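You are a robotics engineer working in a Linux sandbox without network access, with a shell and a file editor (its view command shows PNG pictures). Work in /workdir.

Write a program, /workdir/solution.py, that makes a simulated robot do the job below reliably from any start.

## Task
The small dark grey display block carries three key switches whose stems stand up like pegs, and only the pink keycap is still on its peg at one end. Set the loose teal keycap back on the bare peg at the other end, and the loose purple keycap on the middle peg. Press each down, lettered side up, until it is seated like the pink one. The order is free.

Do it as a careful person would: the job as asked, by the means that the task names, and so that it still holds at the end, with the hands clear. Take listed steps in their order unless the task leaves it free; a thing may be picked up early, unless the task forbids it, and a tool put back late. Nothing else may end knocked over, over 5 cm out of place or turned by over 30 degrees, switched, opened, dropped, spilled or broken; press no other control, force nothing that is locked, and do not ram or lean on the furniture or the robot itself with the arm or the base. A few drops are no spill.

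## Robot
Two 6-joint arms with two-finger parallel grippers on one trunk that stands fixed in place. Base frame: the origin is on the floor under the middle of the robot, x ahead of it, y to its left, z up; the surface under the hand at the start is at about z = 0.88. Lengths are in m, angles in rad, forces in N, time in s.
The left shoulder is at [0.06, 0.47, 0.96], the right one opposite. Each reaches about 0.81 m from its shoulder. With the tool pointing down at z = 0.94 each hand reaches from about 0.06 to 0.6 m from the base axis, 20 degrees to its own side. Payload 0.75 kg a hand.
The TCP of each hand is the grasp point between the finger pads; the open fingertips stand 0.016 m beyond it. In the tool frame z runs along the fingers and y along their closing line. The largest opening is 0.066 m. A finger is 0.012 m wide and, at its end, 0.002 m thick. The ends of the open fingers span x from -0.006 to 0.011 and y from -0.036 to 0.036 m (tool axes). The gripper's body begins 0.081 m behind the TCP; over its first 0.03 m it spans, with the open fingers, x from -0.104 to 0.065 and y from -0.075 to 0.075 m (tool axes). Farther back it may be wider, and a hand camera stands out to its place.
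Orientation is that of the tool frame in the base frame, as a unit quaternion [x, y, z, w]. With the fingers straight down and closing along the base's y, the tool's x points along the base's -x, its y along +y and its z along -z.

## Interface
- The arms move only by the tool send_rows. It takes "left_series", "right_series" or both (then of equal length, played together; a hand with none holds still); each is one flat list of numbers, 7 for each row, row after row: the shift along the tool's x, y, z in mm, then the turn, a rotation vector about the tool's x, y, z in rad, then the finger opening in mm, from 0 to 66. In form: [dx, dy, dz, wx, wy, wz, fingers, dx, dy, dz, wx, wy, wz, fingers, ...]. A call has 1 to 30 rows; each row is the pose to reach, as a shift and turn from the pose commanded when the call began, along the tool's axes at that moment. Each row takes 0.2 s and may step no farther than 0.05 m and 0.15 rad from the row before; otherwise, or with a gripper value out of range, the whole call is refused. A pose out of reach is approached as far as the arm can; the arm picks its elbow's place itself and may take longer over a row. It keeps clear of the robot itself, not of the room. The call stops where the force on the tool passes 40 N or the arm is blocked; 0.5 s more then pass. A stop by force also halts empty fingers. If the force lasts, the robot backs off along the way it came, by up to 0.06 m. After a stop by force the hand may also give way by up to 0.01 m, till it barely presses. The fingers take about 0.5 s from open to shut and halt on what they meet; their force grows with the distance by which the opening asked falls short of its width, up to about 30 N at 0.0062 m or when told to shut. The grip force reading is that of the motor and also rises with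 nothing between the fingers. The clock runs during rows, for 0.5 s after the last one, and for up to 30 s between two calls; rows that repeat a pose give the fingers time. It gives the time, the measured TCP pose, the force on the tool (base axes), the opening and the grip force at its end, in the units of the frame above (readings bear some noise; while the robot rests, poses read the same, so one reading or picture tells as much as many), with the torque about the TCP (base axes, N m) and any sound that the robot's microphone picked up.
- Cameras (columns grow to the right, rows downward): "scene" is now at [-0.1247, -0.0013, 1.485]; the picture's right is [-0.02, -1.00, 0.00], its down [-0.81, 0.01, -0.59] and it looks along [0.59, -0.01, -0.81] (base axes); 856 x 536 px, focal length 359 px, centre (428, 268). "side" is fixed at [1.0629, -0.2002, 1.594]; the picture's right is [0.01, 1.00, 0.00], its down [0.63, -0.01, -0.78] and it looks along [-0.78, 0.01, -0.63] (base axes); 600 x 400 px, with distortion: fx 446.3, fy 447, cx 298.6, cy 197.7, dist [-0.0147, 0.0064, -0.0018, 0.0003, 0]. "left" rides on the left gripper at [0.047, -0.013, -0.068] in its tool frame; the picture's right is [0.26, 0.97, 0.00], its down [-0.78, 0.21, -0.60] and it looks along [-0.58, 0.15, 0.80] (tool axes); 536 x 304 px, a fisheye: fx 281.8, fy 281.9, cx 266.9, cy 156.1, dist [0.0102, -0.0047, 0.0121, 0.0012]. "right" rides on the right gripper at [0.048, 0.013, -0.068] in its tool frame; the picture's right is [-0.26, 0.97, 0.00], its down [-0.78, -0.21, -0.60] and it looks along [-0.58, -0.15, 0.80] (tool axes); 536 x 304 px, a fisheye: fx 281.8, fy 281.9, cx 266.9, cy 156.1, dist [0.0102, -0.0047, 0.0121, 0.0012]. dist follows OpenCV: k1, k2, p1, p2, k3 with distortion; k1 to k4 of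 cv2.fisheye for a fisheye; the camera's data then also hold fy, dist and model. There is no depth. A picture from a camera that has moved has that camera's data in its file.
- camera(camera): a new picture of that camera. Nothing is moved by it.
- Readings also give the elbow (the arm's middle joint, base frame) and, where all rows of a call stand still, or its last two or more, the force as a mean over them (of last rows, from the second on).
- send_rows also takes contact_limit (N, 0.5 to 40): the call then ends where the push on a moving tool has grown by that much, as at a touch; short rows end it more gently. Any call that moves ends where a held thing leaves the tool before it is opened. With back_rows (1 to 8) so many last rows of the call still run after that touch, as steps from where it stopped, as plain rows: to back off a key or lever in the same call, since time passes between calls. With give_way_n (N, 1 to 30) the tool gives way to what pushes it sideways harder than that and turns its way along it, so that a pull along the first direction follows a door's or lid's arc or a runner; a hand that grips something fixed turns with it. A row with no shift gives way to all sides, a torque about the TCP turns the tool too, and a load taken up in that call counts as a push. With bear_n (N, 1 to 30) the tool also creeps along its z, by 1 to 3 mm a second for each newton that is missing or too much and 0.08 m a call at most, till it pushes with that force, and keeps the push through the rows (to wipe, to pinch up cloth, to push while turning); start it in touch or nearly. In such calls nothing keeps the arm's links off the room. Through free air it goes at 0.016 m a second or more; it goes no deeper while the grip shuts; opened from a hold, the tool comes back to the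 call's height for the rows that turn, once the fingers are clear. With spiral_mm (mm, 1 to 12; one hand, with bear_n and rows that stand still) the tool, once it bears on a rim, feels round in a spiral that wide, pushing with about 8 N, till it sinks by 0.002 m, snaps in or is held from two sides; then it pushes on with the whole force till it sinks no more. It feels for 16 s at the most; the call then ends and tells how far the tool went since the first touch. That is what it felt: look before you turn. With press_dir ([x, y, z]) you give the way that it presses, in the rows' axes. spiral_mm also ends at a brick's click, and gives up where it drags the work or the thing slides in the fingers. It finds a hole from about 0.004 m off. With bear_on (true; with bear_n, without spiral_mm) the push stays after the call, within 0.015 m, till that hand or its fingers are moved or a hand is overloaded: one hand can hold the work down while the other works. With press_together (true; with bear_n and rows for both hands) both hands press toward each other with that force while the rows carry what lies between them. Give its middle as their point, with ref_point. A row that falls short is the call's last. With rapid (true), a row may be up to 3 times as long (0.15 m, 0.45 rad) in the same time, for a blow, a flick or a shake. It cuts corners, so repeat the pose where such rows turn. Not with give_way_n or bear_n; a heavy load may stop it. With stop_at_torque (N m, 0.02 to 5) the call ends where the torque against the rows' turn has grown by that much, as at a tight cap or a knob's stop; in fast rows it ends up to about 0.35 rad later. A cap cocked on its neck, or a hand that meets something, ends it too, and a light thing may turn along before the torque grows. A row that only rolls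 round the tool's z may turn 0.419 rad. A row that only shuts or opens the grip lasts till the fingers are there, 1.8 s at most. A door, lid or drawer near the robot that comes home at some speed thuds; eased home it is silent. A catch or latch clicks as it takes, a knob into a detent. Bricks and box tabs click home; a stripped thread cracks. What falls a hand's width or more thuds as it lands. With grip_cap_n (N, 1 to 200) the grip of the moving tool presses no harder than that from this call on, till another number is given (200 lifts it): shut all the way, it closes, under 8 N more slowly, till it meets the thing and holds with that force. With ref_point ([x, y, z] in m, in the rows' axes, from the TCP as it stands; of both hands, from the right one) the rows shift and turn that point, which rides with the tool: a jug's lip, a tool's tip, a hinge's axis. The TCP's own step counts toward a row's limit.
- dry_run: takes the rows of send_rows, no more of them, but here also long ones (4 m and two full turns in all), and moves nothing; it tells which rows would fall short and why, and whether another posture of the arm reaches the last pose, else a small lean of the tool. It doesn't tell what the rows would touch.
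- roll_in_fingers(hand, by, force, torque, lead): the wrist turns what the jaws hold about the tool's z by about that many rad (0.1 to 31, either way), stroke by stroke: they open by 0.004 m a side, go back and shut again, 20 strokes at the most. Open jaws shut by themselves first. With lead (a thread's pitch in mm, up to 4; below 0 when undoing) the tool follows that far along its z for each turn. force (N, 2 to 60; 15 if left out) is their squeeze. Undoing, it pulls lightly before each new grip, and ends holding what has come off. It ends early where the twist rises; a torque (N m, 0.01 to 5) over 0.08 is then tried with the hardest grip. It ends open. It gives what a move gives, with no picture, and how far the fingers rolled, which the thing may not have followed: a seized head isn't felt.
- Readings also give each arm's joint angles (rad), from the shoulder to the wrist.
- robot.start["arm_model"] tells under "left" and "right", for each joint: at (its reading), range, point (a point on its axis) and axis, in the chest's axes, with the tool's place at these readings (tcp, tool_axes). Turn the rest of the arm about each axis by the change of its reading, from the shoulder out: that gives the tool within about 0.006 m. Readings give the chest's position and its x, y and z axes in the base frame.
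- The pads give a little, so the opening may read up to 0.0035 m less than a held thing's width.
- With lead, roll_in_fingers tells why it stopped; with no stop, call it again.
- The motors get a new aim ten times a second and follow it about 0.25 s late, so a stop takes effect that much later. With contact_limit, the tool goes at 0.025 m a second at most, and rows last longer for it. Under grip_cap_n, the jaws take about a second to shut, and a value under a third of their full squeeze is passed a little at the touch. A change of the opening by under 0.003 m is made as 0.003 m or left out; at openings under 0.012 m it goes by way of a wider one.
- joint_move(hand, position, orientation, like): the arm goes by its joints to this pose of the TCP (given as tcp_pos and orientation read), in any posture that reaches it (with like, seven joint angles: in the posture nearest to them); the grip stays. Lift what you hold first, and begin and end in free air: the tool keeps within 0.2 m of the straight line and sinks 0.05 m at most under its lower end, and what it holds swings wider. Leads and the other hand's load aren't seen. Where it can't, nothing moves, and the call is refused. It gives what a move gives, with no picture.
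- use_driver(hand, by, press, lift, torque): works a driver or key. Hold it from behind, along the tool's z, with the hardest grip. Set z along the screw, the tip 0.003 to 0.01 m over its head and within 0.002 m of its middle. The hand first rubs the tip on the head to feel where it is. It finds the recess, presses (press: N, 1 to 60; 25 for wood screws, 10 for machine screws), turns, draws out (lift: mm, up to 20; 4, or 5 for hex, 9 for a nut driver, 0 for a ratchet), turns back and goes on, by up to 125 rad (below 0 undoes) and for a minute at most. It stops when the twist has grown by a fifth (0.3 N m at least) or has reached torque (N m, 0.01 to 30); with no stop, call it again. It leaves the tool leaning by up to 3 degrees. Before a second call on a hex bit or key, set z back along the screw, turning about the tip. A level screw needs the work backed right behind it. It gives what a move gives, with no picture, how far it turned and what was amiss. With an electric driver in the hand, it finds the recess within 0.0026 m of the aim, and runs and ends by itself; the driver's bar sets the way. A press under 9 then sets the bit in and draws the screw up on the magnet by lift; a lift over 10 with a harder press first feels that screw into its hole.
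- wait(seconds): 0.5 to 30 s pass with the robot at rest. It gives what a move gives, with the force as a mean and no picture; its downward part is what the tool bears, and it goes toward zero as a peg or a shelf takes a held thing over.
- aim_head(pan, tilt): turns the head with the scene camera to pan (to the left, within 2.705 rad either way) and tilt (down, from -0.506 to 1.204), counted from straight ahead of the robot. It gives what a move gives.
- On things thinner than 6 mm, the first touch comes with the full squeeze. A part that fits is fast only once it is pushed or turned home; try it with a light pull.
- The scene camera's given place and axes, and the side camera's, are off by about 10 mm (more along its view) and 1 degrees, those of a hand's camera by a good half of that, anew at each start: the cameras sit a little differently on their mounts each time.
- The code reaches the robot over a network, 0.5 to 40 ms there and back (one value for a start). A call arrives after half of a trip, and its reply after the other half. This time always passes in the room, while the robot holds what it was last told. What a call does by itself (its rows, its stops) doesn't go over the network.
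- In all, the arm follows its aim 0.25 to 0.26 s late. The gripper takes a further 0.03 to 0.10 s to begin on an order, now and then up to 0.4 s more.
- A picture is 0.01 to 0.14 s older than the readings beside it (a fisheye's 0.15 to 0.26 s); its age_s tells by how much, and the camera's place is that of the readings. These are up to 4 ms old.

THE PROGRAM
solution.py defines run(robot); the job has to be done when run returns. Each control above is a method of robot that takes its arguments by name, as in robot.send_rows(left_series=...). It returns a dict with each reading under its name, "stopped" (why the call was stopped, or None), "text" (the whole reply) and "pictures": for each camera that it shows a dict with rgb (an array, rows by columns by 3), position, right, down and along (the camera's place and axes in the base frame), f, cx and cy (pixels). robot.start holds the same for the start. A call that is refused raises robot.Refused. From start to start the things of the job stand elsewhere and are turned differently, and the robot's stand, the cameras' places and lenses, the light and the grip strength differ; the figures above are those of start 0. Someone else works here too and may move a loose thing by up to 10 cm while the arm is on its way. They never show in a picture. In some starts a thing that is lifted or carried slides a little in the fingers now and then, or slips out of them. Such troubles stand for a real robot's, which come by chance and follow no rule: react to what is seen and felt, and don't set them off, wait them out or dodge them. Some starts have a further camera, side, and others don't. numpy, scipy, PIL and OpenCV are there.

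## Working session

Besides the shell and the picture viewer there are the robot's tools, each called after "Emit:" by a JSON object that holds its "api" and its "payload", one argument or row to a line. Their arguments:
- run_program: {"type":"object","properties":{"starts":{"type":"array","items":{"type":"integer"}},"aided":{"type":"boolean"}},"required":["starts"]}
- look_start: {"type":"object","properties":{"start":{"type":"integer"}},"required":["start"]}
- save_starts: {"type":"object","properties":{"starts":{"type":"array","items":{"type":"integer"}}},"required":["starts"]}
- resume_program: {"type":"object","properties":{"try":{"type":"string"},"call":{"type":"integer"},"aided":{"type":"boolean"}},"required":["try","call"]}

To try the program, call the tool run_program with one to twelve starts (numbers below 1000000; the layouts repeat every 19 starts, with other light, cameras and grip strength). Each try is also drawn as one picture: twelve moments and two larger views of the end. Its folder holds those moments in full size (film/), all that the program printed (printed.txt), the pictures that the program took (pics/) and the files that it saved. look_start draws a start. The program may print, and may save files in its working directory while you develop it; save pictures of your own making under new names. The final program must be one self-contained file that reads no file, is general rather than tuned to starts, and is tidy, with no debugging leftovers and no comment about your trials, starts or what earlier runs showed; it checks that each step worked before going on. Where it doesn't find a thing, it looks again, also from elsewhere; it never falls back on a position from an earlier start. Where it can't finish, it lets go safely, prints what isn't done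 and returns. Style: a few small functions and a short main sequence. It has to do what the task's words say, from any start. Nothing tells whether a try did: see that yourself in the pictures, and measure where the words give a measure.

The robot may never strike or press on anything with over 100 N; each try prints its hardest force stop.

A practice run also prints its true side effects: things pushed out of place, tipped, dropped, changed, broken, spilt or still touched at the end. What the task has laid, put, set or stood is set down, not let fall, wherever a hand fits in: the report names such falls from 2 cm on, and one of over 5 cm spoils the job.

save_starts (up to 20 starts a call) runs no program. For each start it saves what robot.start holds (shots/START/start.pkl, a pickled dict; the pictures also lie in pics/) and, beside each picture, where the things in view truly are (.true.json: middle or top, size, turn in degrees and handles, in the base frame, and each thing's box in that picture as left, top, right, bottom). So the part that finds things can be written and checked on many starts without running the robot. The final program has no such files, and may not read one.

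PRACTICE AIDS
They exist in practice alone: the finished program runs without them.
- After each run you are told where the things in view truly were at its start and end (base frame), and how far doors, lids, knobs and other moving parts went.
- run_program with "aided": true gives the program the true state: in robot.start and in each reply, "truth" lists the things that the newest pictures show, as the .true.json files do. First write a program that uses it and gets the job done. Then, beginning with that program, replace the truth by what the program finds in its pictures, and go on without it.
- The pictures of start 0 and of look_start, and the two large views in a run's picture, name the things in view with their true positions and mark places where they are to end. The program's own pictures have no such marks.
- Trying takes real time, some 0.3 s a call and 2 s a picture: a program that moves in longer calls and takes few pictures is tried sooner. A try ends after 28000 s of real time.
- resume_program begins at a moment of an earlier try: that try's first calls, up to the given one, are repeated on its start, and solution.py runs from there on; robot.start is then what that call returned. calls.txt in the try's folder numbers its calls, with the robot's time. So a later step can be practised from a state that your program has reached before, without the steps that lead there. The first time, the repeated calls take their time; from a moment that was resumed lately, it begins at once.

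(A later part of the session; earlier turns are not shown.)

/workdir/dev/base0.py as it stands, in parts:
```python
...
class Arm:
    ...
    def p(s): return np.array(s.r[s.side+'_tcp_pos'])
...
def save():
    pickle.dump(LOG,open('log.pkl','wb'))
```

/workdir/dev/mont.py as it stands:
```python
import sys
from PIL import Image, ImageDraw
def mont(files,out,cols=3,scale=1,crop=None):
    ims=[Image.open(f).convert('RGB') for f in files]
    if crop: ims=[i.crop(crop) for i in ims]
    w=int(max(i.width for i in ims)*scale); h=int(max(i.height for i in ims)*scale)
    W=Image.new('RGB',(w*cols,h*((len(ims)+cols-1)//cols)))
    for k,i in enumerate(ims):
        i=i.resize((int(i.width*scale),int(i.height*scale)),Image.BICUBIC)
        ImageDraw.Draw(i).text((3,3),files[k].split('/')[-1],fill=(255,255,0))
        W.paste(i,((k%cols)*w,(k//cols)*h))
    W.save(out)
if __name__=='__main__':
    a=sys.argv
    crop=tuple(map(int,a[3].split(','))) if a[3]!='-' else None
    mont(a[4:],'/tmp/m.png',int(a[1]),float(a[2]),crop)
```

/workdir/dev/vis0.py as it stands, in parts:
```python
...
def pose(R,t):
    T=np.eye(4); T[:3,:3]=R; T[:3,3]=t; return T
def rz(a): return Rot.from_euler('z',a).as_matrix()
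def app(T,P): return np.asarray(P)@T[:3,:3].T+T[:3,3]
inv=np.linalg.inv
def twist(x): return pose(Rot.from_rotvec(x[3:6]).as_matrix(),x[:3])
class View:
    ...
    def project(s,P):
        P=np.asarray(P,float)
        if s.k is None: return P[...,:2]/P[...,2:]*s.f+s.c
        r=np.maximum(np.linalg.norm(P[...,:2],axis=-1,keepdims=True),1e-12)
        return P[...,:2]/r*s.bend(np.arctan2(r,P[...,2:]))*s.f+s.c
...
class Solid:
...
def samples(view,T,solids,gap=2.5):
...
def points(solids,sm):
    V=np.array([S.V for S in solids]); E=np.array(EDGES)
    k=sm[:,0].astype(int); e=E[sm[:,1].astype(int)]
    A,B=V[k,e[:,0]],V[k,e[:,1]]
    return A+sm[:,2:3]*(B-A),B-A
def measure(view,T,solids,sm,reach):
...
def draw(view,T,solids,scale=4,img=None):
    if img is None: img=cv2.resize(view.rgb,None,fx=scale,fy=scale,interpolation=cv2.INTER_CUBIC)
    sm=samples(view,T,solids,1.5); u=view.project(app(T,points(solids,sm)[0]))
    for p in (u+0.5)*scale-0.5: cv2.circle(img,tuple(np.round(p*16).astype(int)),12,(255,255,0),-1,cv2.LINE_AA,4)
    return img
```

Emit:
{"api": "run_program", "payload": {
  "starts": [1],
  "aided": true
}}

```text
start 1: the program ran to its end; ended at 34 s after 31 calls; force stops 0; side effects: none; picture: runs/003_start1/film.png
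truly, at the start (base frame, m): keycap display block middle [0.319, 0.061, 0.893], turned -79.0 degrees; keycap middle [0.325, 0.03, 0.911], turned -79.0 degrees; keycap middle [0.38, -0.07, 0.884], turned -90.0 degrees; keycap middle [0.4, 0.15, 0.884], turned -90.0 degrees; divider strip middle [0.65, 0.193, 0.881], turned -91.0 degrees; red test key middle [0.55, -0.386, 0.915], slid to -0.0 (shut 0.0, open 0.004)
truly, at the end (base frame, m): keycap display block middle [0.319, 0.061, 0.893], turned -79.0 degrees; keycap middle [0.4, 0.15, 0.884], turned -90.0 degrees; keycap middle [0.325, 0.03, 0.911], turned -79.0 degrees; keycap middle [0.38, -0.07, 0.884], turned -90.0 degrees; divider strip middle [0.65, 0.193, 0.881], turned -91.0 degrees; red test key middle [0.55, -0.386, 0.915], slid to -0.0 (shut 0.0, open 0.004); yellow test key middle [0.55, -0.41, 0.915], slid to -0.0 (shut 0.0, open 0.004); number-pad switch plate middle [0.7, 0.044, 0.881], turned -89.0 degrees; green test key middle [0.55, -0.434, 0.915], slid to -0.0 (shut 0.0, open 0.004); blue test key middle [0.55, -0.458, 0.915], slid to -0.0 (shut 0.0, open 0.004); five-light frame plate middle [0.664, 0.39, 0.882], turned -91.0 degrees; key tester middle [0.58, -0.43, 0.894], turned -90.0 degrees; key tester switch middle [0.598, -0.474, 0.908], turned to 9.0 degrees (shut 9.0, open -9.0); red-stem key switch middle [0.547, -0.565, 0.892], turned -66.0 degrees; brown-stem key switch middle [0.547, -0.598, 0.892], turned -96.0 degrees; red-stem key switch middle [0.584, -0.562, 0.892], turned -91.0 degrees
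truly, parts that move: red test key slides from 0 (shut) to 4 (open) mm: -0 at the start, -0 to -0 on the way, -0 at the end; blue test key slides from 0 (shut) to 4 (open) mm: -0 at the start, -0 to -0 on the way, -0 at the end; yellow test key slides from 0 (shut) to 4 (open) mm: -0 at the start, -0 to -0 on the way, -0 at the end; green test key slides from 0 (shut) to 4 (open) mm: -0 at the start, -0 to -0 on the way, -0 at the end; key tester switch turns from 9 (shut) to -9 (open) degrees: 9 at the start, 9 to 9 on the way, 9 at the end
 t 2.8 cmd [ 0.3  -0.35  1.1 ] err [ 2.6  0.5 -1.9] rot [ 0.57  0.23 -0.  ] F [11.1, 7.3, 5.5] op 0.0659 0.1 None []
 t 4.5 cmd [0.319 0.061 1.05 ] err [0.1 1.5 1.7] rot [-0.   -0.23 -0.12] F [-13.0, 20.6, -11.1] op 0.0659 0.1 None []
blk t 6.0 cmd [0.299 0.061 0.95 ] err [  0.4   0.4 -11.2] rot [1.6  0.69 0.  ] F [11.6, -18.0, 2.5] op 0.0659 0.1 None []
blk t 7.7 cmd [0.299 0.061 0.95 ] err [  0.9   0.5 -10. ] rot [1.61 0.52 0.17] F [6.8, -17.6, 0.0] op 0.0659 0.1 None []
blk t 9.1 cmd [0.292 0.061 0.95 ] err [ 1.2 -1.3 -5.5] rot [ 0.71  0.15 -0.2 ] F [4.1, -13.2, -1.6] op 0.0659 0.1 None []
blk t 11.2 cmd [0.3006 0.0765 0.95  ] err [-1.5 -0.5 -8.6] rot [ 1.37  0.44 -0.08] F [3.9, -12.6, -2.1] op 0.0659 0.2 None []
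blk t 13.8 cmd [0.3169 0.0909 0.94  ] err [-2.2 -0.2  2. ] rot [-0.24 -0.09 -0.08] F [-9.8, 13.8, -4.1] op 0.0659 0.1 None []
blk t 15.5 cmd [0.3173 0.0849 0.95  ] err [-1.2 -1.7 -9. ] rot [ 1.14  1.01 -0.37] F [10.2, -11.8, -0.3] op 0.0659 0.1 None []
blk t 16.8 cmd [0.3167 0.0929 0.94  ] err [0.2 2.2 2.2] rot [-0.22 -0.22 -0.01] F [-9.1, 12.1, -4.4] op 0.0659 0.0 None []
blk t 21.4 cmd [0.3037 0.0481 0.94  ] err [0.5 1.4 1.7] rot [-0.03 -0.25 -0.23] F [-9.6, 17.6, -4.3] op 0.0659 0.1 None []
blk t 22.7 cmd [0.3129 0.0558 0.95  ] err [ 0.5 -2.3 -6.5] rot [0.9  0.04 0.1 ] F [7.8, -12.2, 1.2] op 0.0659 0.1 None []
 t 24.9 cmd [0.4  0.15 1.  ] err [ -1.4  -1.1 -14.8] rot [1.15 1.6  0.11] F [2.6, -2.6, -6.6] op 0.0659 0.1 None []
cap t 26.2 cmd [0.39 0.15 0.92] err [0.5 0.9 2. ] rot [-0.11  0.23  0.  ] F [7.0, -4.9, 4.0] op 0.0659 0.1 None []
cap t 27.9 cmd [0.372 0.15  0.92 ] err [ 0.2  1.8 -7.7] rot [1.1  0.77 0.34] F [8.6, -12.8, -1.7] op 0.0659 0.1 None []
cap t 29.9 cmd [0.3786 0.168  0.92  ] err [-1.4 -1.8 -6.8] rot [ 0.86  1.17 -0.04] F [9.6, -12.3, -1.9] op 0.0659 0.1 None []
cap t 31.6 cmd [0.3924 0.1564 0.92  ] err [-2.7 -0.2  1.7] rot [-0.25 -0.03 -0.13] F [-13.2, 11.7, -3.4] op 0.0659 0.1 None []
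cap t 33.9 cmd [0.3987 0.169  0.92  ] err [-1.4 -1.5 -9.1] rot [ 1.03  1.3  -0.06] F [12.4, -11.7, 0.1] op 0.0659 0.1 None []
```

```bash
cd /workdir; python3 dev/mont.py 3 1 - $(ls runs/003_start1/pics/*left.png | tail -n +2)
```

```text
(no output)
```

View /tmp/m.png

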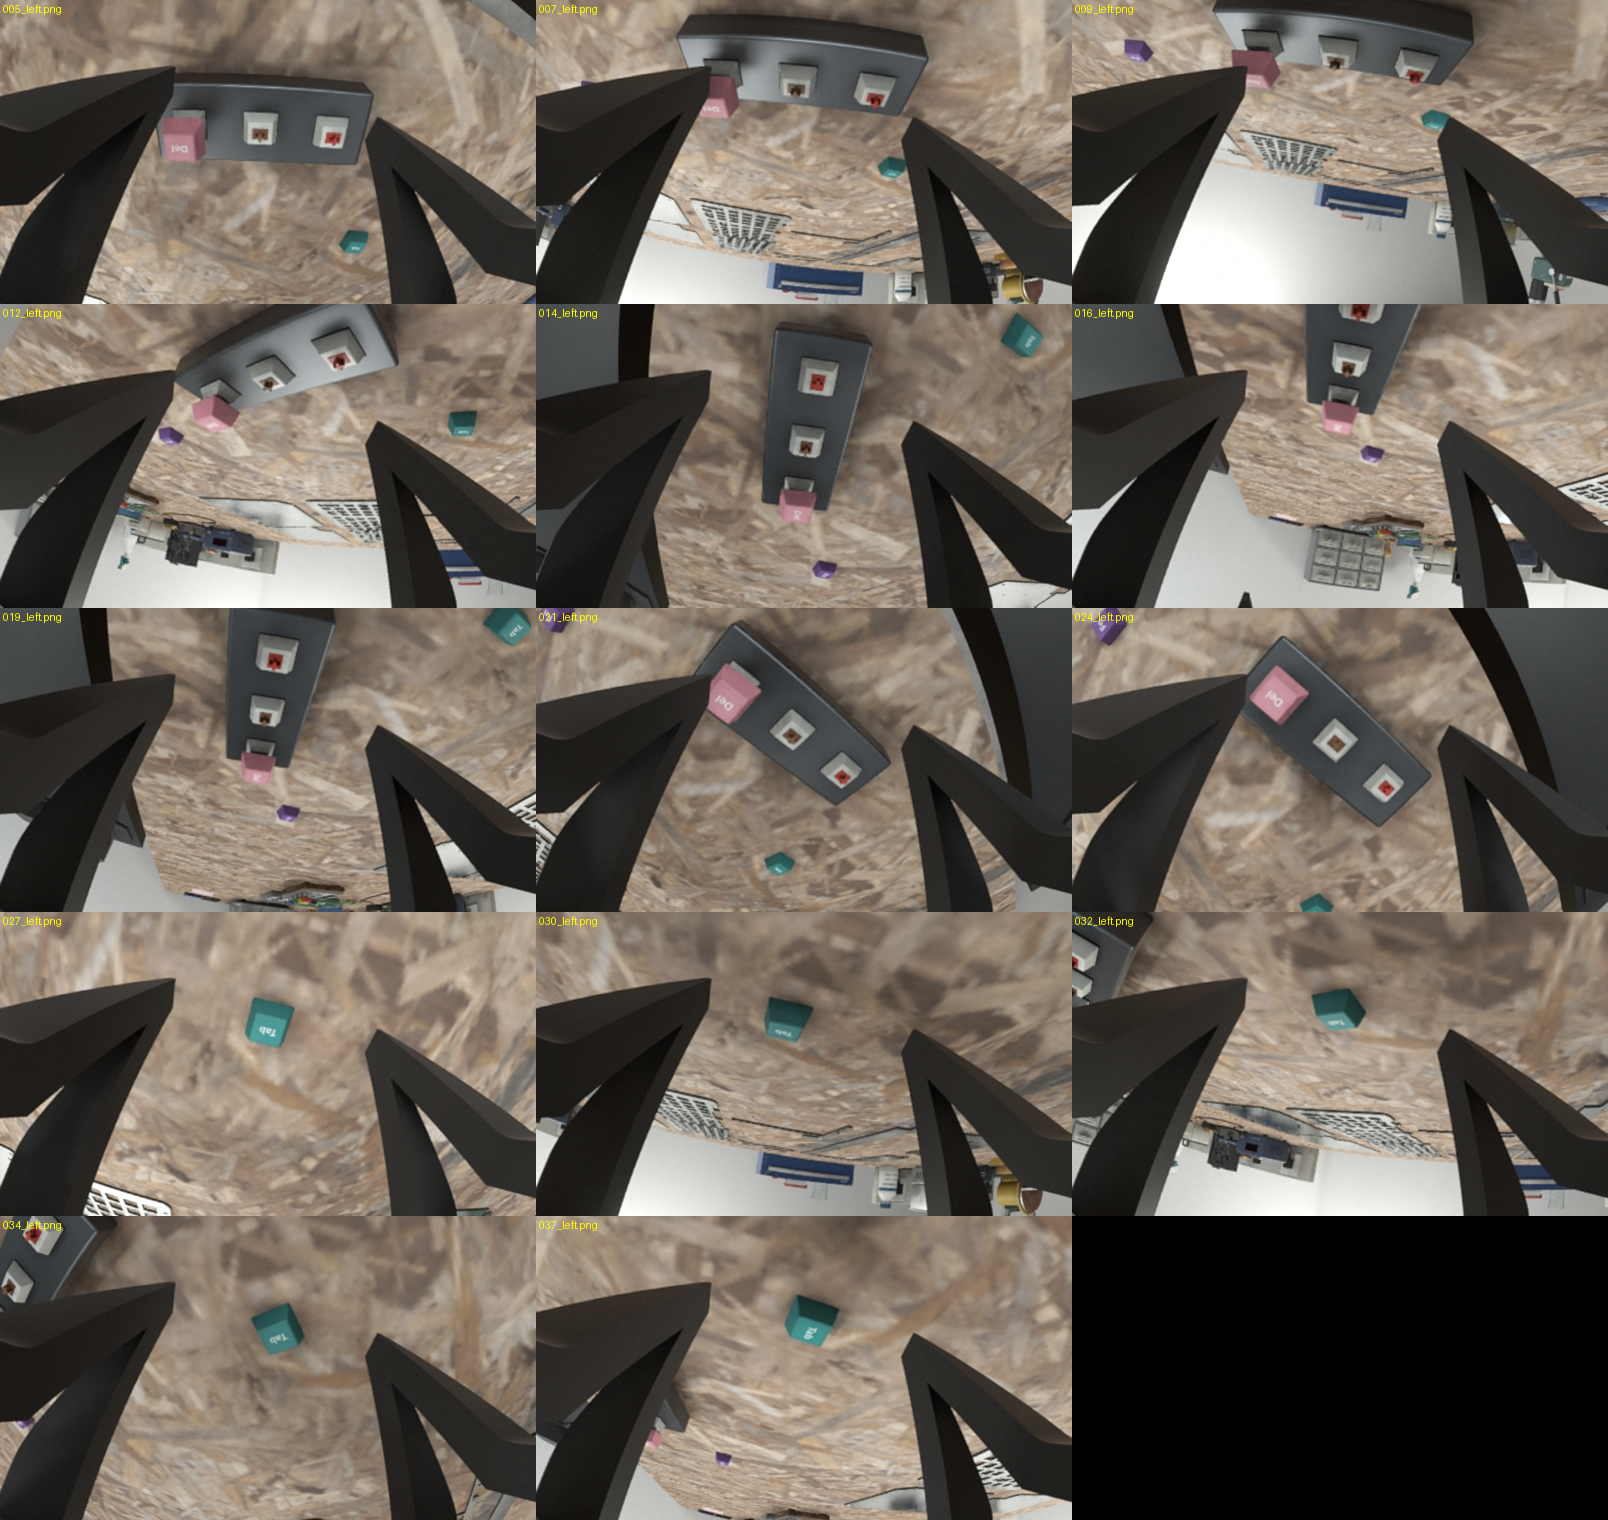

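```bash
cd /workdir; cat > dev/geom.py <<'E'
import sys; sys.path.insert(0,'dev')
from vis0 import *
import pickle
from scipy.optimize import least_squares
np.set_printoptions(precision=2,suppress=True,linewidth=200)
L=pickle.load(open('runs/003_start1/log.pkl','rb'))
views=[View(l['r']['pictures']['left']) for l in L if l['tag']=='blk' and l['r'].get('pictures')]
W=pose(rz(np.radians(-79)),[0.319,0.061,0.88])
names='H bw hb ht hh cz ch cb ct bl'.split()
g0=np.array([16,40,14,10.5,6,27,9,18,13,100.])
def model(g):
    H,bw,hb,ht,hh,cz,ch,cb,ct,bl=g/1000
    return [Solid(0,0,H,np.array([bl,bw]),np.array([bl,bw]),'b')]+[Solid(x,H,H+hh,hb,ht,'h') for x in(-.032,0,.032)]+[Solid(.032,cz,cz+ch,cb,ct,'c')]
Ts=[]
for v in views:
    T=inv(v.T)@W
    hsv=cv2.cvtColor(v.rgb,cv2.COLOR_RGB2HSV).astype(int)
    pink=((hsv[...,0]>160)&(hsv[...,0]<176)&(hsv[...,1]>60)&(hsv[...,2]>70)).astype(np.uint8)
    red=(((hsv[...,0]>176)|(hsv[...,0]<4))&(hsv[...,1]>140)&(hsv[...,2]>70)).astype(np.uint8)
    uv=[]
    for m in(pink,red):
        n,lab,st,c=cv2.connectedComponentsWithStats(m); uv.append(c[1+np.argmax(st[1:,4])])
    P=np.array([[.032,0,.031],[-.032,0,.023]])
    r=least_squares(lambda x:np.r_[(v.project(app(T@twist(x),P))-uv).ravel(),x[:3]/.005,x[3:]/.02],np.zeros(6))
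    Ts.append(T@twist(r.x))
g=g0.copy()
for reach in (6,5,4,3,3,2,2,2):
    S=model(g); M=[]
    for v,T in zip(views,Ts):
        sm=samples(v,T,S); u,n,ok,b=measure(v,T,S,sm,reach)
        ok&=~((sm[:,0]==0)&(sm[:,1]<4)&(reach>3))
        M.append((sm[ok],u[ok],n[ok]))
    def res(x):
        S=model(g+x[:len(g)]); out=[]
        for i,(v,T,(sm,u,n)) in enumerate(zip(views,Ts,M)):
            y=x[len(g)+6*i:][:6]*[1e-3,1e-3,1e-3,.01,.01,.01]
            out.append(np.sum((v.project(app(T@twist(y),points(S,sm)[0]))-u)*n,1))
        return np.r_[np.concatenate(out),(g+x[:len(g)]-g0)*0.3]
    r=least_squares(res,np.zeros(len(g)+6*len(views)),loss='cauchy',f_scale=reach/5,max_nfev=15)
    Ts=[T@twist(r.x[len(g)+6*i:][:6]*[1e-3,1e-3,1e-3,.01,.01,.01]) for i,T in enumerate(Ts)]
    g=g+r.x[:len(g)]
    print(reach,dict(zip(names,np.round(g,2).tolist())),np.median(np.abs(r.fun)))
ims=[]
for v,T in zip(views,Ts):
    E=v.T@T@inv(W); print((app(E,W[:3,3])-W[:3,3])*1000,np.degrees(Rot.from_matrix(E[:3,:3]).as_rotvec()))
    ims.append(draw(v,T,model(g),3)[:600,3*130:3*400])
cv2.imwrite('/tmp/m.png',np.vstack([np.hstack([ims[0],ims[1]]),np.hstack([ims[3],ims[4]]),np.hstack([ims[7],ims[8]])])[...,::-1])
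E
python3 dev/geom.py
```

```text
6 {'H': 15.1, 'bw': 38.62, 'hb': 14.54, 'ht': 10.68, 'hh': 6.34, 'cz': 26.37, 'ch': 8.38, 'cb': 17.97, 'ct': 13.1, 'bl': 98.52} 0.7042555206619099
5 {'H': 15.67, 'bw': 38.61, 'hb': 14.65, 'ht': 10.81, 'hh': 6.24, 'cz': 27.11, 'ch': 8.33, 'cb': 17.84, 'ct': 12.84, 'bl': 98.39} 0.59983548238541
4 {'H': 15.85, 'bw': 38.61, 'hb': 14.62, 'ht': 10.77, 'hh': 6.32, 'cz': 27.28, 'ch': 8.21, 'cb': 17.8, 'ct': 12.73, 'bl': 98.32} 0.4819074417696478
3 {'H': 14.79, 'bw': 38.61, 'hb': 14.59, 'ht': 10.76, 'hh': 6.33, 'cz': 26.14, 'ch': 8.13, 'cb': 17.72, 'ct': 12.69, 'bl': 98.3} 0.3656365238349384
3 {'H': 14.76, 'bw': 38.6, 'hb': 14.57, 'ht': 10.75, 'hh': 6.33, 'cz': 26.0, 'ch': 8.18, 'cb': 17.74, 'ct': 12.66, 'bl': 98.28} 0.35682350414952874
2 {'H': 14.71, 'bw': 38.62, 'hb': 14.52, 'ht': 10.72, 'hh': 6.31, 'cz': 25.79, 'ch': 8.24, 'cb': 17.75, 'ct': 12.64, 'bl': 98.3} 0.2832631255592597
2 {'H': 14.71, 'bw': 38.63, 'hb': 14.51, 'ht': 10.72, 'hh': 6.31, 'cz': 25.71, 'ch': 8.29, 'cb': 17.78, 'ct': 12.63, 'bl': 98.32} 0.27350297040422666
2 {'H': 14.73, 'bw': 38.63, 'hb': 14.51, 'ht': 10.72, 'hh': 6.31, 'cz': 25.7, 'ch': 8.3, 'cb': 17.78, 'ct': 12.63, 'bl': 98.33} 0.27204525847412514
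[-4.66  2.35  4.3 ] [ 1.32 -0.66  0.55]
[-4.74 -2.33  4.4 ] [ 1.19 -2.38  0.42]
[-0.8  -3.32 -0.82] [ 5.57 -7.94 -4.56]
[-71.42  49.97  56.48] [39.66  1.77 27.7 ]
[ 3.85 10.81  4.47] [3.62 0.74 0.02]
[-2.58  7.85 -6.18] [ 0.9   1.69 -0.18]
[ 0.78 10.07 -2.12] [1.2  2.66 0.14]
[-2.99 -3.86  5.77] [ 0.61 -0.42  0.51]
[-3.36 -0.86  4.65] [ 1.6  -0.17  0.46]
```

View /tmp/m.png

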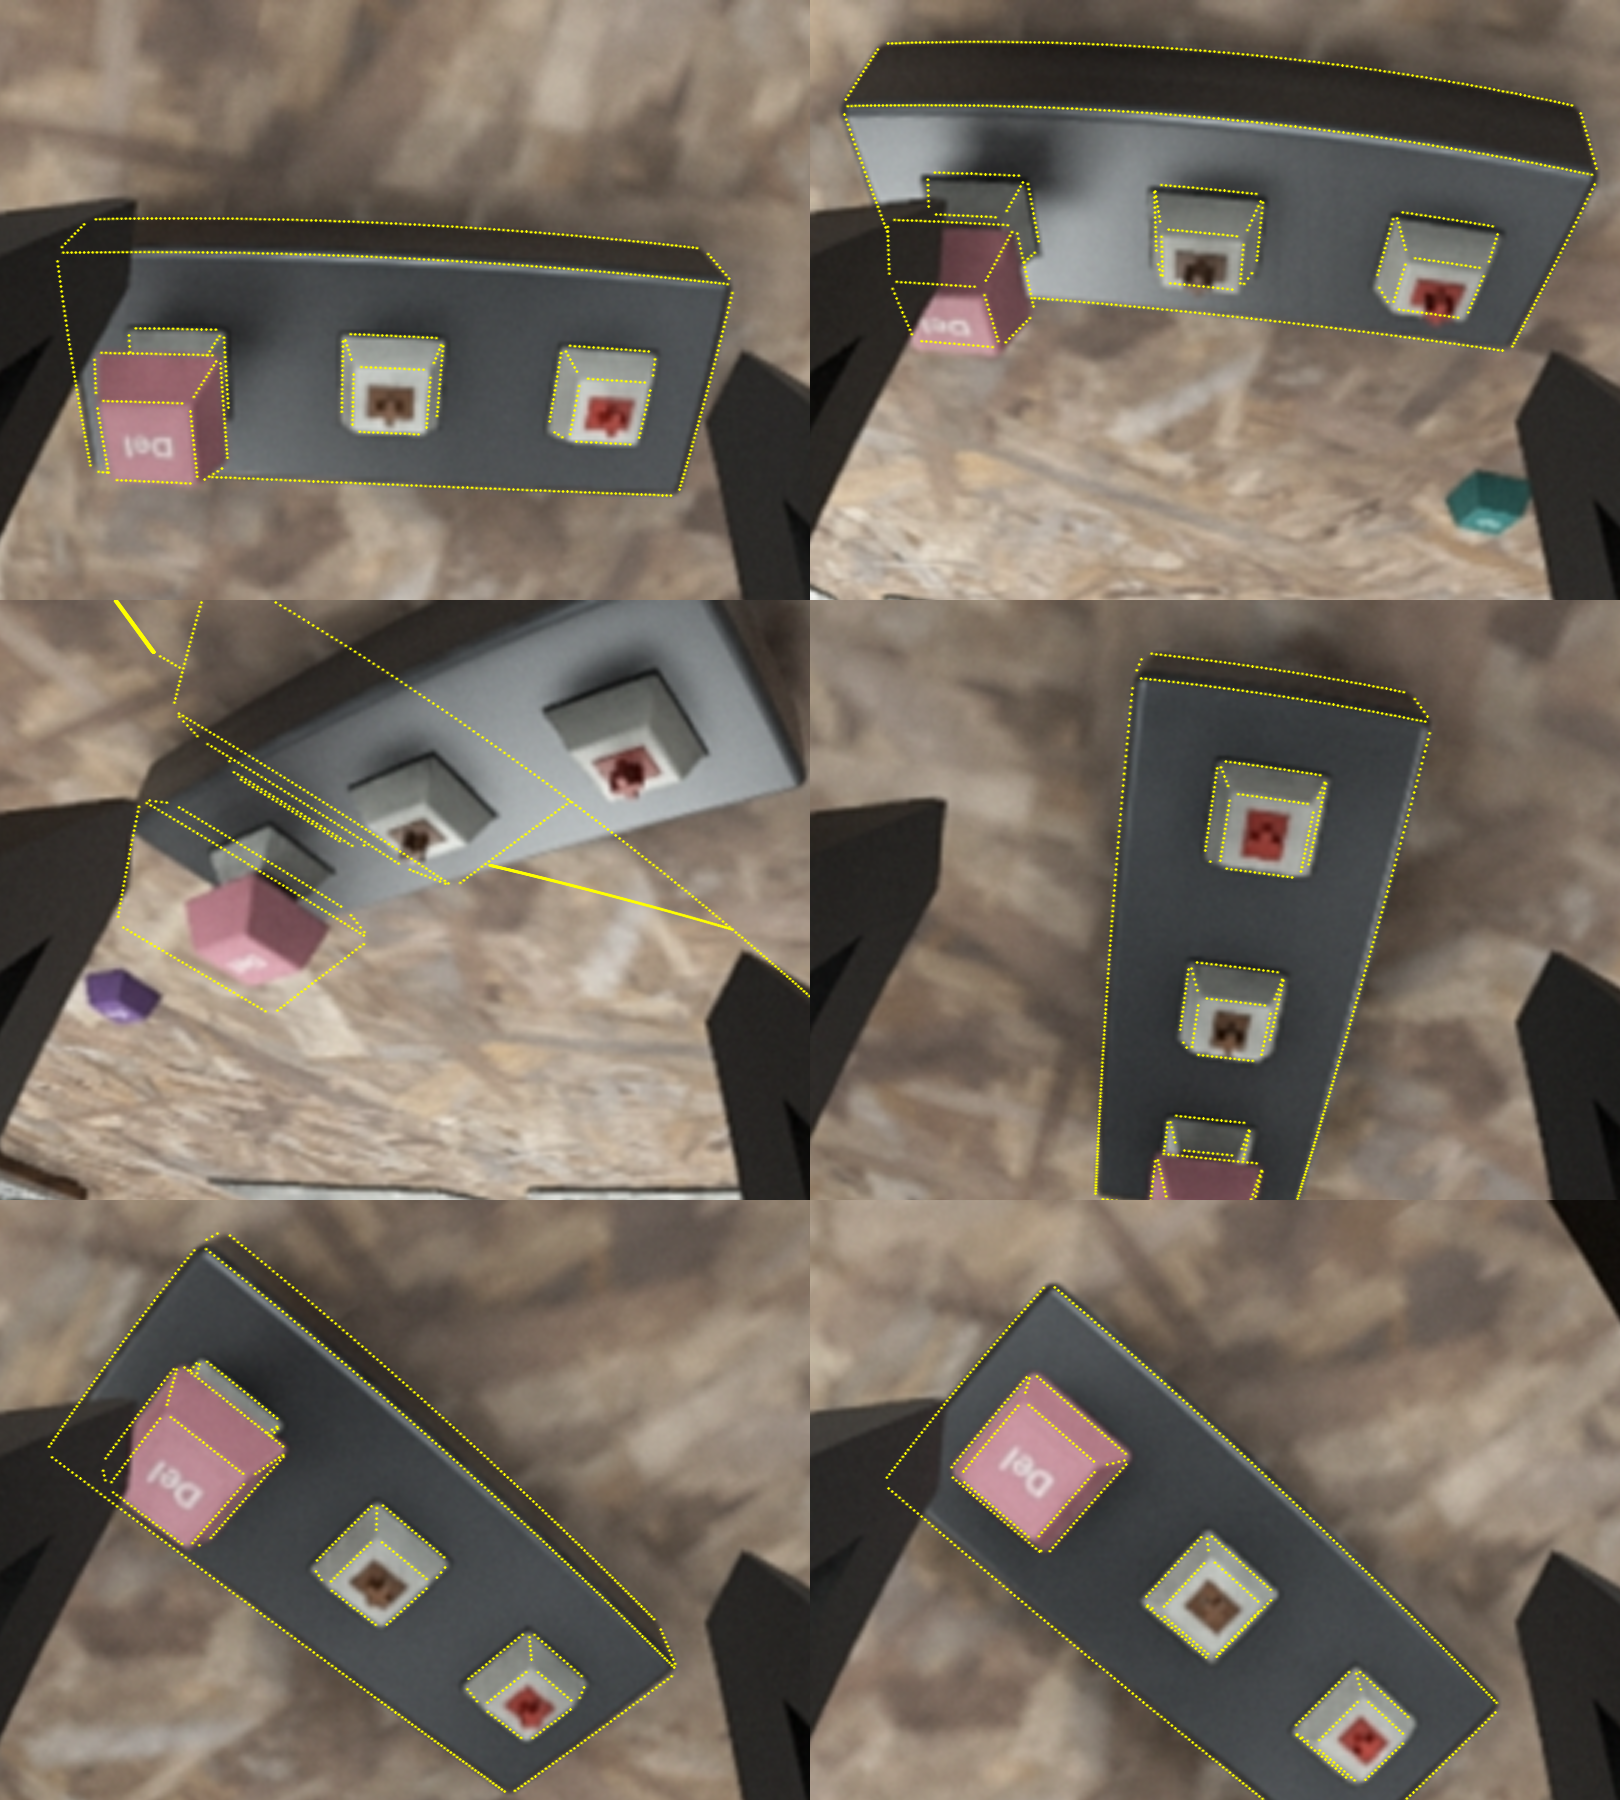

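```bash
cd /workdir; python3 - <<'E'
import json,numpy as np
d=[]
for i in range(19):
    T=json.load(open(f'shots/{i}/pics/000_scene.true.json'))['things']
    b=[t for t in T if t['name']=='keycap display block']; p=[t for t in T if t['name']=='keycap' and t['centre'][2]>.9]
    if b and p: d.append(np.linalg.norm(np.subtract(b[0]['centre'],p[0]['centre'])[:2]))
print(np.mean(d),np.std(d),len(d))
from PIL import Image
d='runs/003_start1/pics/'
W=Image.new('RGB',(1600,1150))
W.paste(Image.open(d+'009_left.png').crop((150,15,380,100)).resize((1600,591),Image.LANCZOS),(0,0))
W.paste(Image.open(d+'012_left.png').crop((180,20,380,130)).resize((1000,550),Image.LANCZOS),(0,600))
W.paste(Image.open(d+'016_left.png').crop((240,30,320,135)).resize((420,550),Image.LANCZOS),(1020,600))
W.save('/tmp/m.png')
E
```

```text
0.032043011538035474 0.0002958324466376942 19
```

View /tmp/m.png

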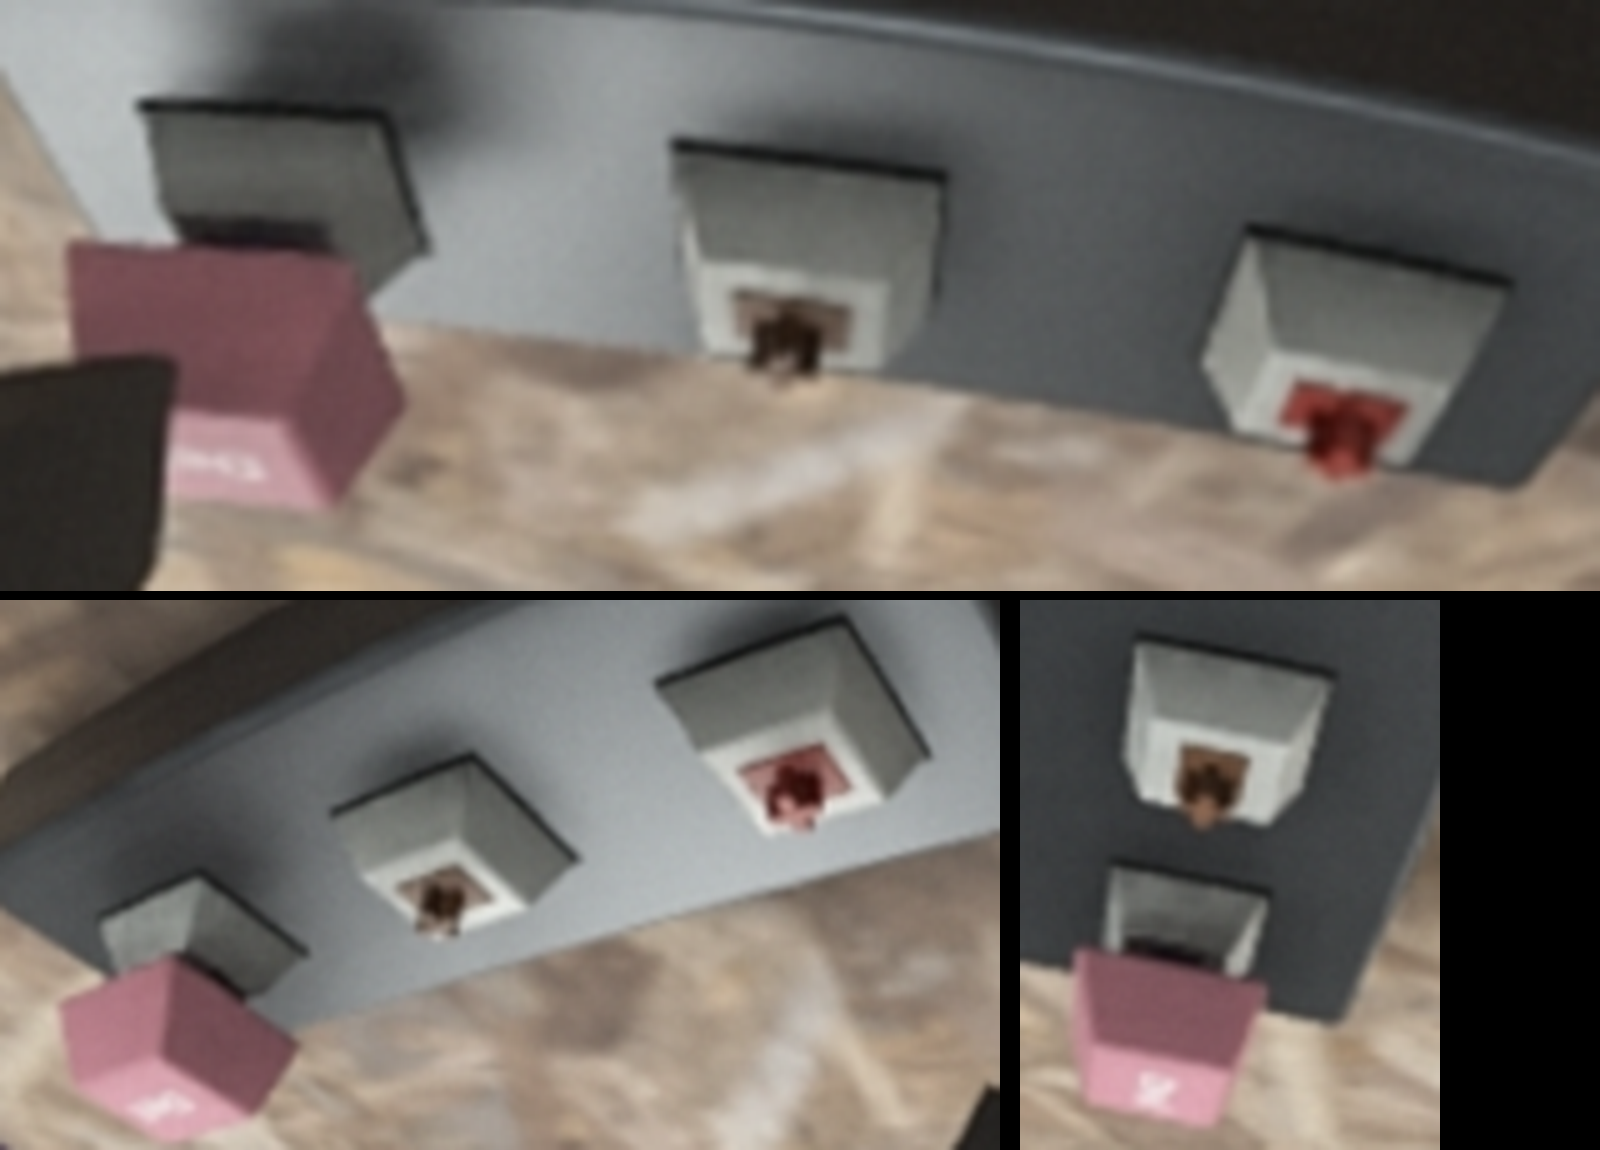

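```bash
cd /workdir; python3 - <<'E'
from PIL import Image
import numpy as np
def g(f,box,s):
    im=Image.open(f).convert('RGB').crop(box); a=np.array(im)/255.
    return Image.fromarray((a**0.55*255).astype(np.uint8)).resize((im.width*s,im.height*s),Image.LANCZOS)
d='runs/002_start1/pics/'
W=Image.new('RGB',(1600,1300))
W.paste(g(d+'006_left.png',(100,45,200,145),6),(0,0))
W.paste(g(d+'006_left.png',(345,100,445,200),6),(610,0))
W.paste(g(d+'011_left.png',(200,50,360,160),6),(0,620))
W.paste(g(d+'013_left.png',(230,60,335,170),6),(970,620))
W.save('/tmp/m.png')
E
```

```text
(no output)
```

View /tmp/m.png

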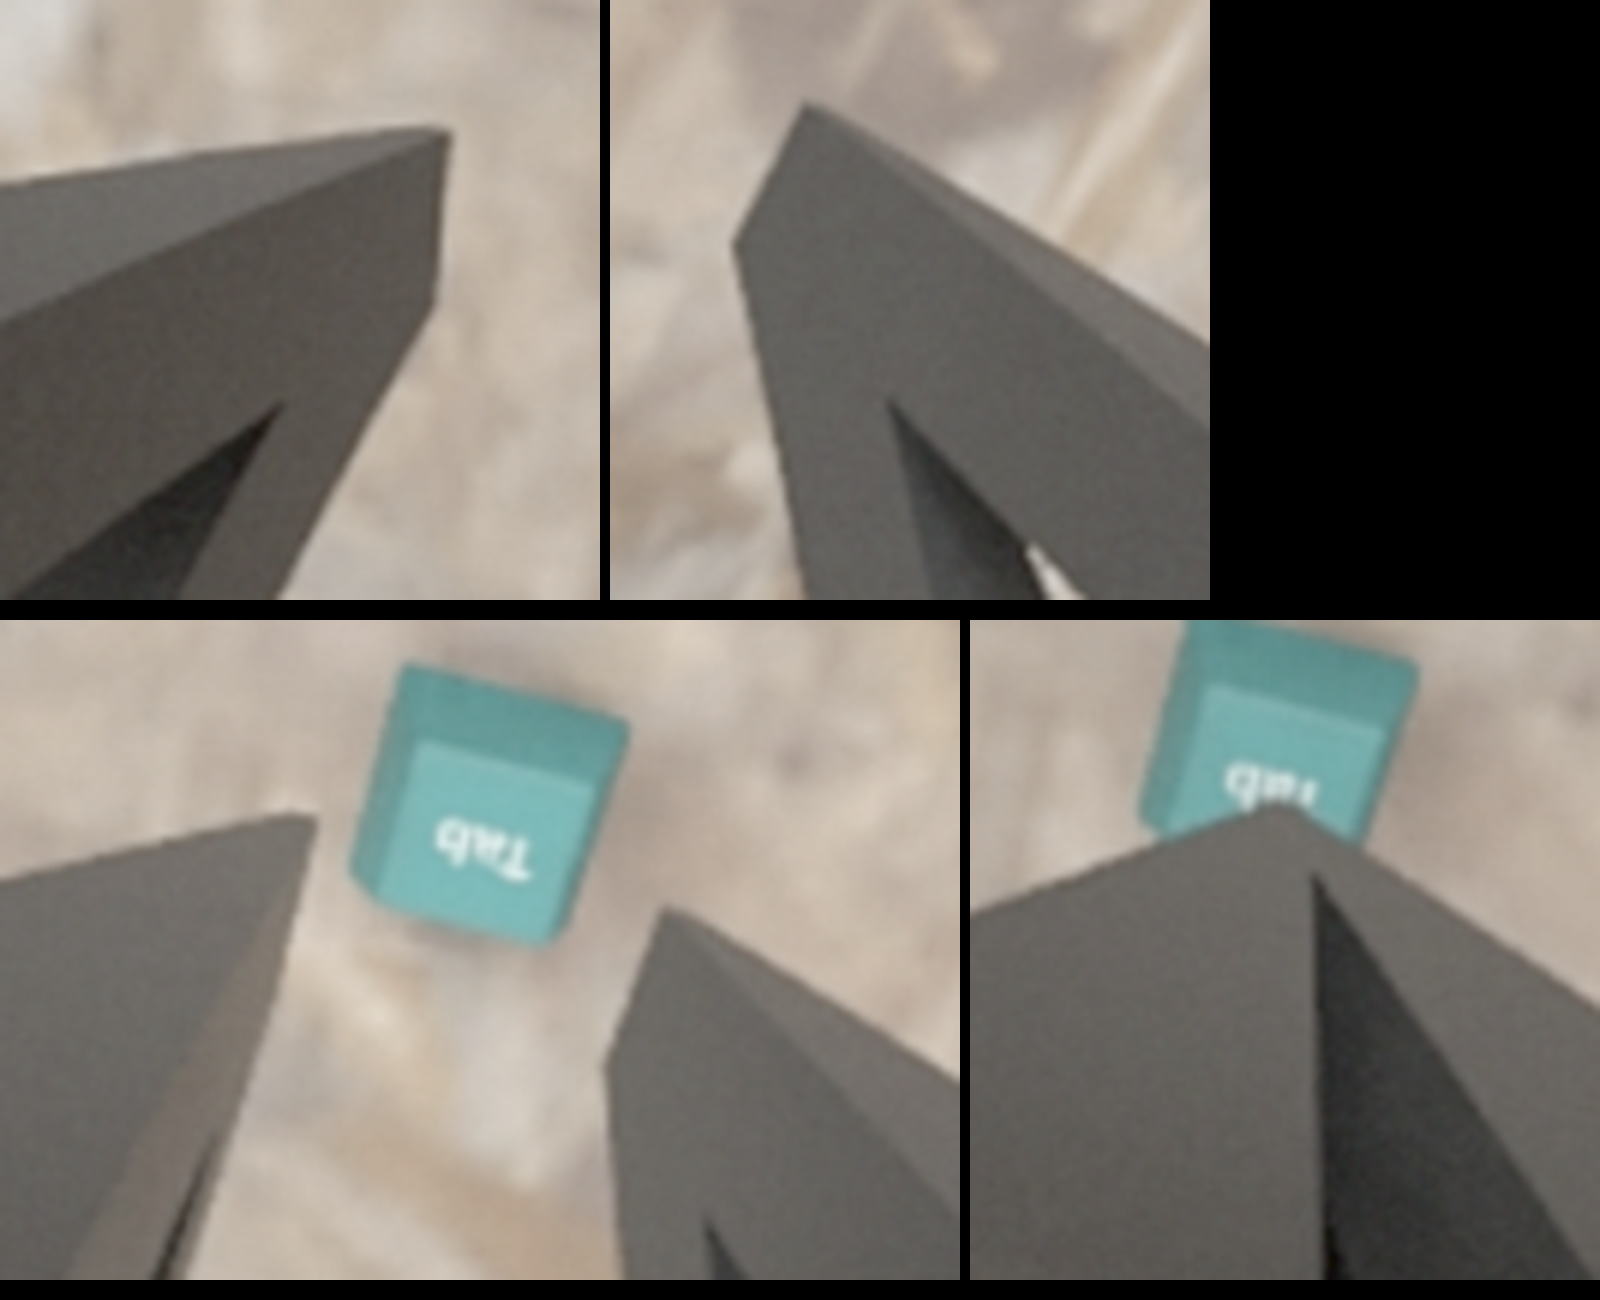

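```bash
cd /workdir; cat > dev/fing.py <<'E'
import sys; sys.path.insert(0,'dev')
from vis0 import *
import pickle
from scipy.optimize import least_squares
np.set_printoptions(precision=2,suppress=True,linewidth=200)
D=[]
for i in range(19):
    s=pickle.load(open(f'shots/{i}/start.pkl','rb'))
    for h in('left','right'):
        v=View(s['pictures'][h]); Tt=pose(Rot.from_quat(s[h+'_orientation']).as_matrix(),s[h+'_tcp_pos'])
        M=inv(Tt)@v.T
        D.append((i,h,v,M))
        if i<6: print(i,h,M[:3,3]*1000,np.degrees(Rot.from_matrix(M[:3,:3]).as_rotvec()),v.f,v.c,v.k)
for h in('left','right'):
    Ms=[d[3] for d in D if d[1]==h]
    print(h,np.mean([M[:3,3] for M in Ms],0)*1000,np.std([M[:3,3] for M in Ms],0)*1000,np.std([np.degrees(Rot.from_matrix(M[:3,:3]).as_rotvec()) for M in Ms],0))
E
python3 dev/fing.py
```

```text
0 left [ 47.12 -12.94 -68.53] [-31.15 -23.94  72.41] [281.8 281.9] [266.9 156.1] [ 0.01 -0.    0.01  0.  ]
0 right [ 48.5   11.66 -67.15] [-25.61 -33.39 100.82] [281.8 281.9] [266.9 156.1] [ 0.01 -0.    0.01  0.  ]
1 left [ 47.41 -13.05 -68.52] [-31.22 -23.9   72.41] [281.8 281.9] [266.9 156.1] [ 0.01 -0.    0.01  0.  ]
1 right [ 49.1   11.7  -66.85] [-25.82 -33.45 100.73] [281.8 281.9] [266.9 156.1] [ 0.01 -0.    0.01  0.  ]
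2 left [ 47.89 -12.38 -68.39] [-31.05 -24.07  72.4 ] [281.8 281.9] [266.9 156.1] [ 0.01 -0.    0.01  0.  ]
2 right [ 46.7   13.53 -66.86] [-25.7  -33.55 100.79] [281.8 281.9] [266.9 156.1] [ 0.01 -0.    0.01  0.  ]
3 left [ 47.82 -12.75 -68.02] [-31.14 -23.94  72.38] [281.8 281.9] [266.9 156.1] [ 0.01 -0.    0.01  0.  ]
3 right [ 47.24  14.13 -66.87] [-25.79 -33.49 100.69] [281.8 281.9] [266.9 156.1] [ 0.01 -0.    0.01  0.  ]
4 left [ 47.72 -12.48 -68.3 ] [-31.35 -23.98  72.42] [281.8 281.9] [266.9 156.1] [ 0.01 -0.    0.01  0.  ]
4 right [ 47.07  13.53 -67.35] [-25.73 -33.38 100.83] [281.8 281.9] [266.9 156.1] [ 0.01 -0.    0.01  0.  ]
5 left [ 47.32 -12.85 -68.23] [-31.23 -24.03  72.43] [281.8 281.9] [266.9 156.1] [ 0.01 -0.    0.01  0.  ]
5 right [ 48.1   11.73 -67.23] [-25.63 -33.43 100.8 ] [281.8 281.9] [266.9 156.1] [ 0.01 -0.    0.01  0.  ]
left [ 47.52 -12.68 -68.21] [0.24 0.29 0.19] [0.09 0.07 0.04]
right [ 47.68  12.63 -67.15] [0.85 0.95 0.16] [0.08 0.07 0.05]
```

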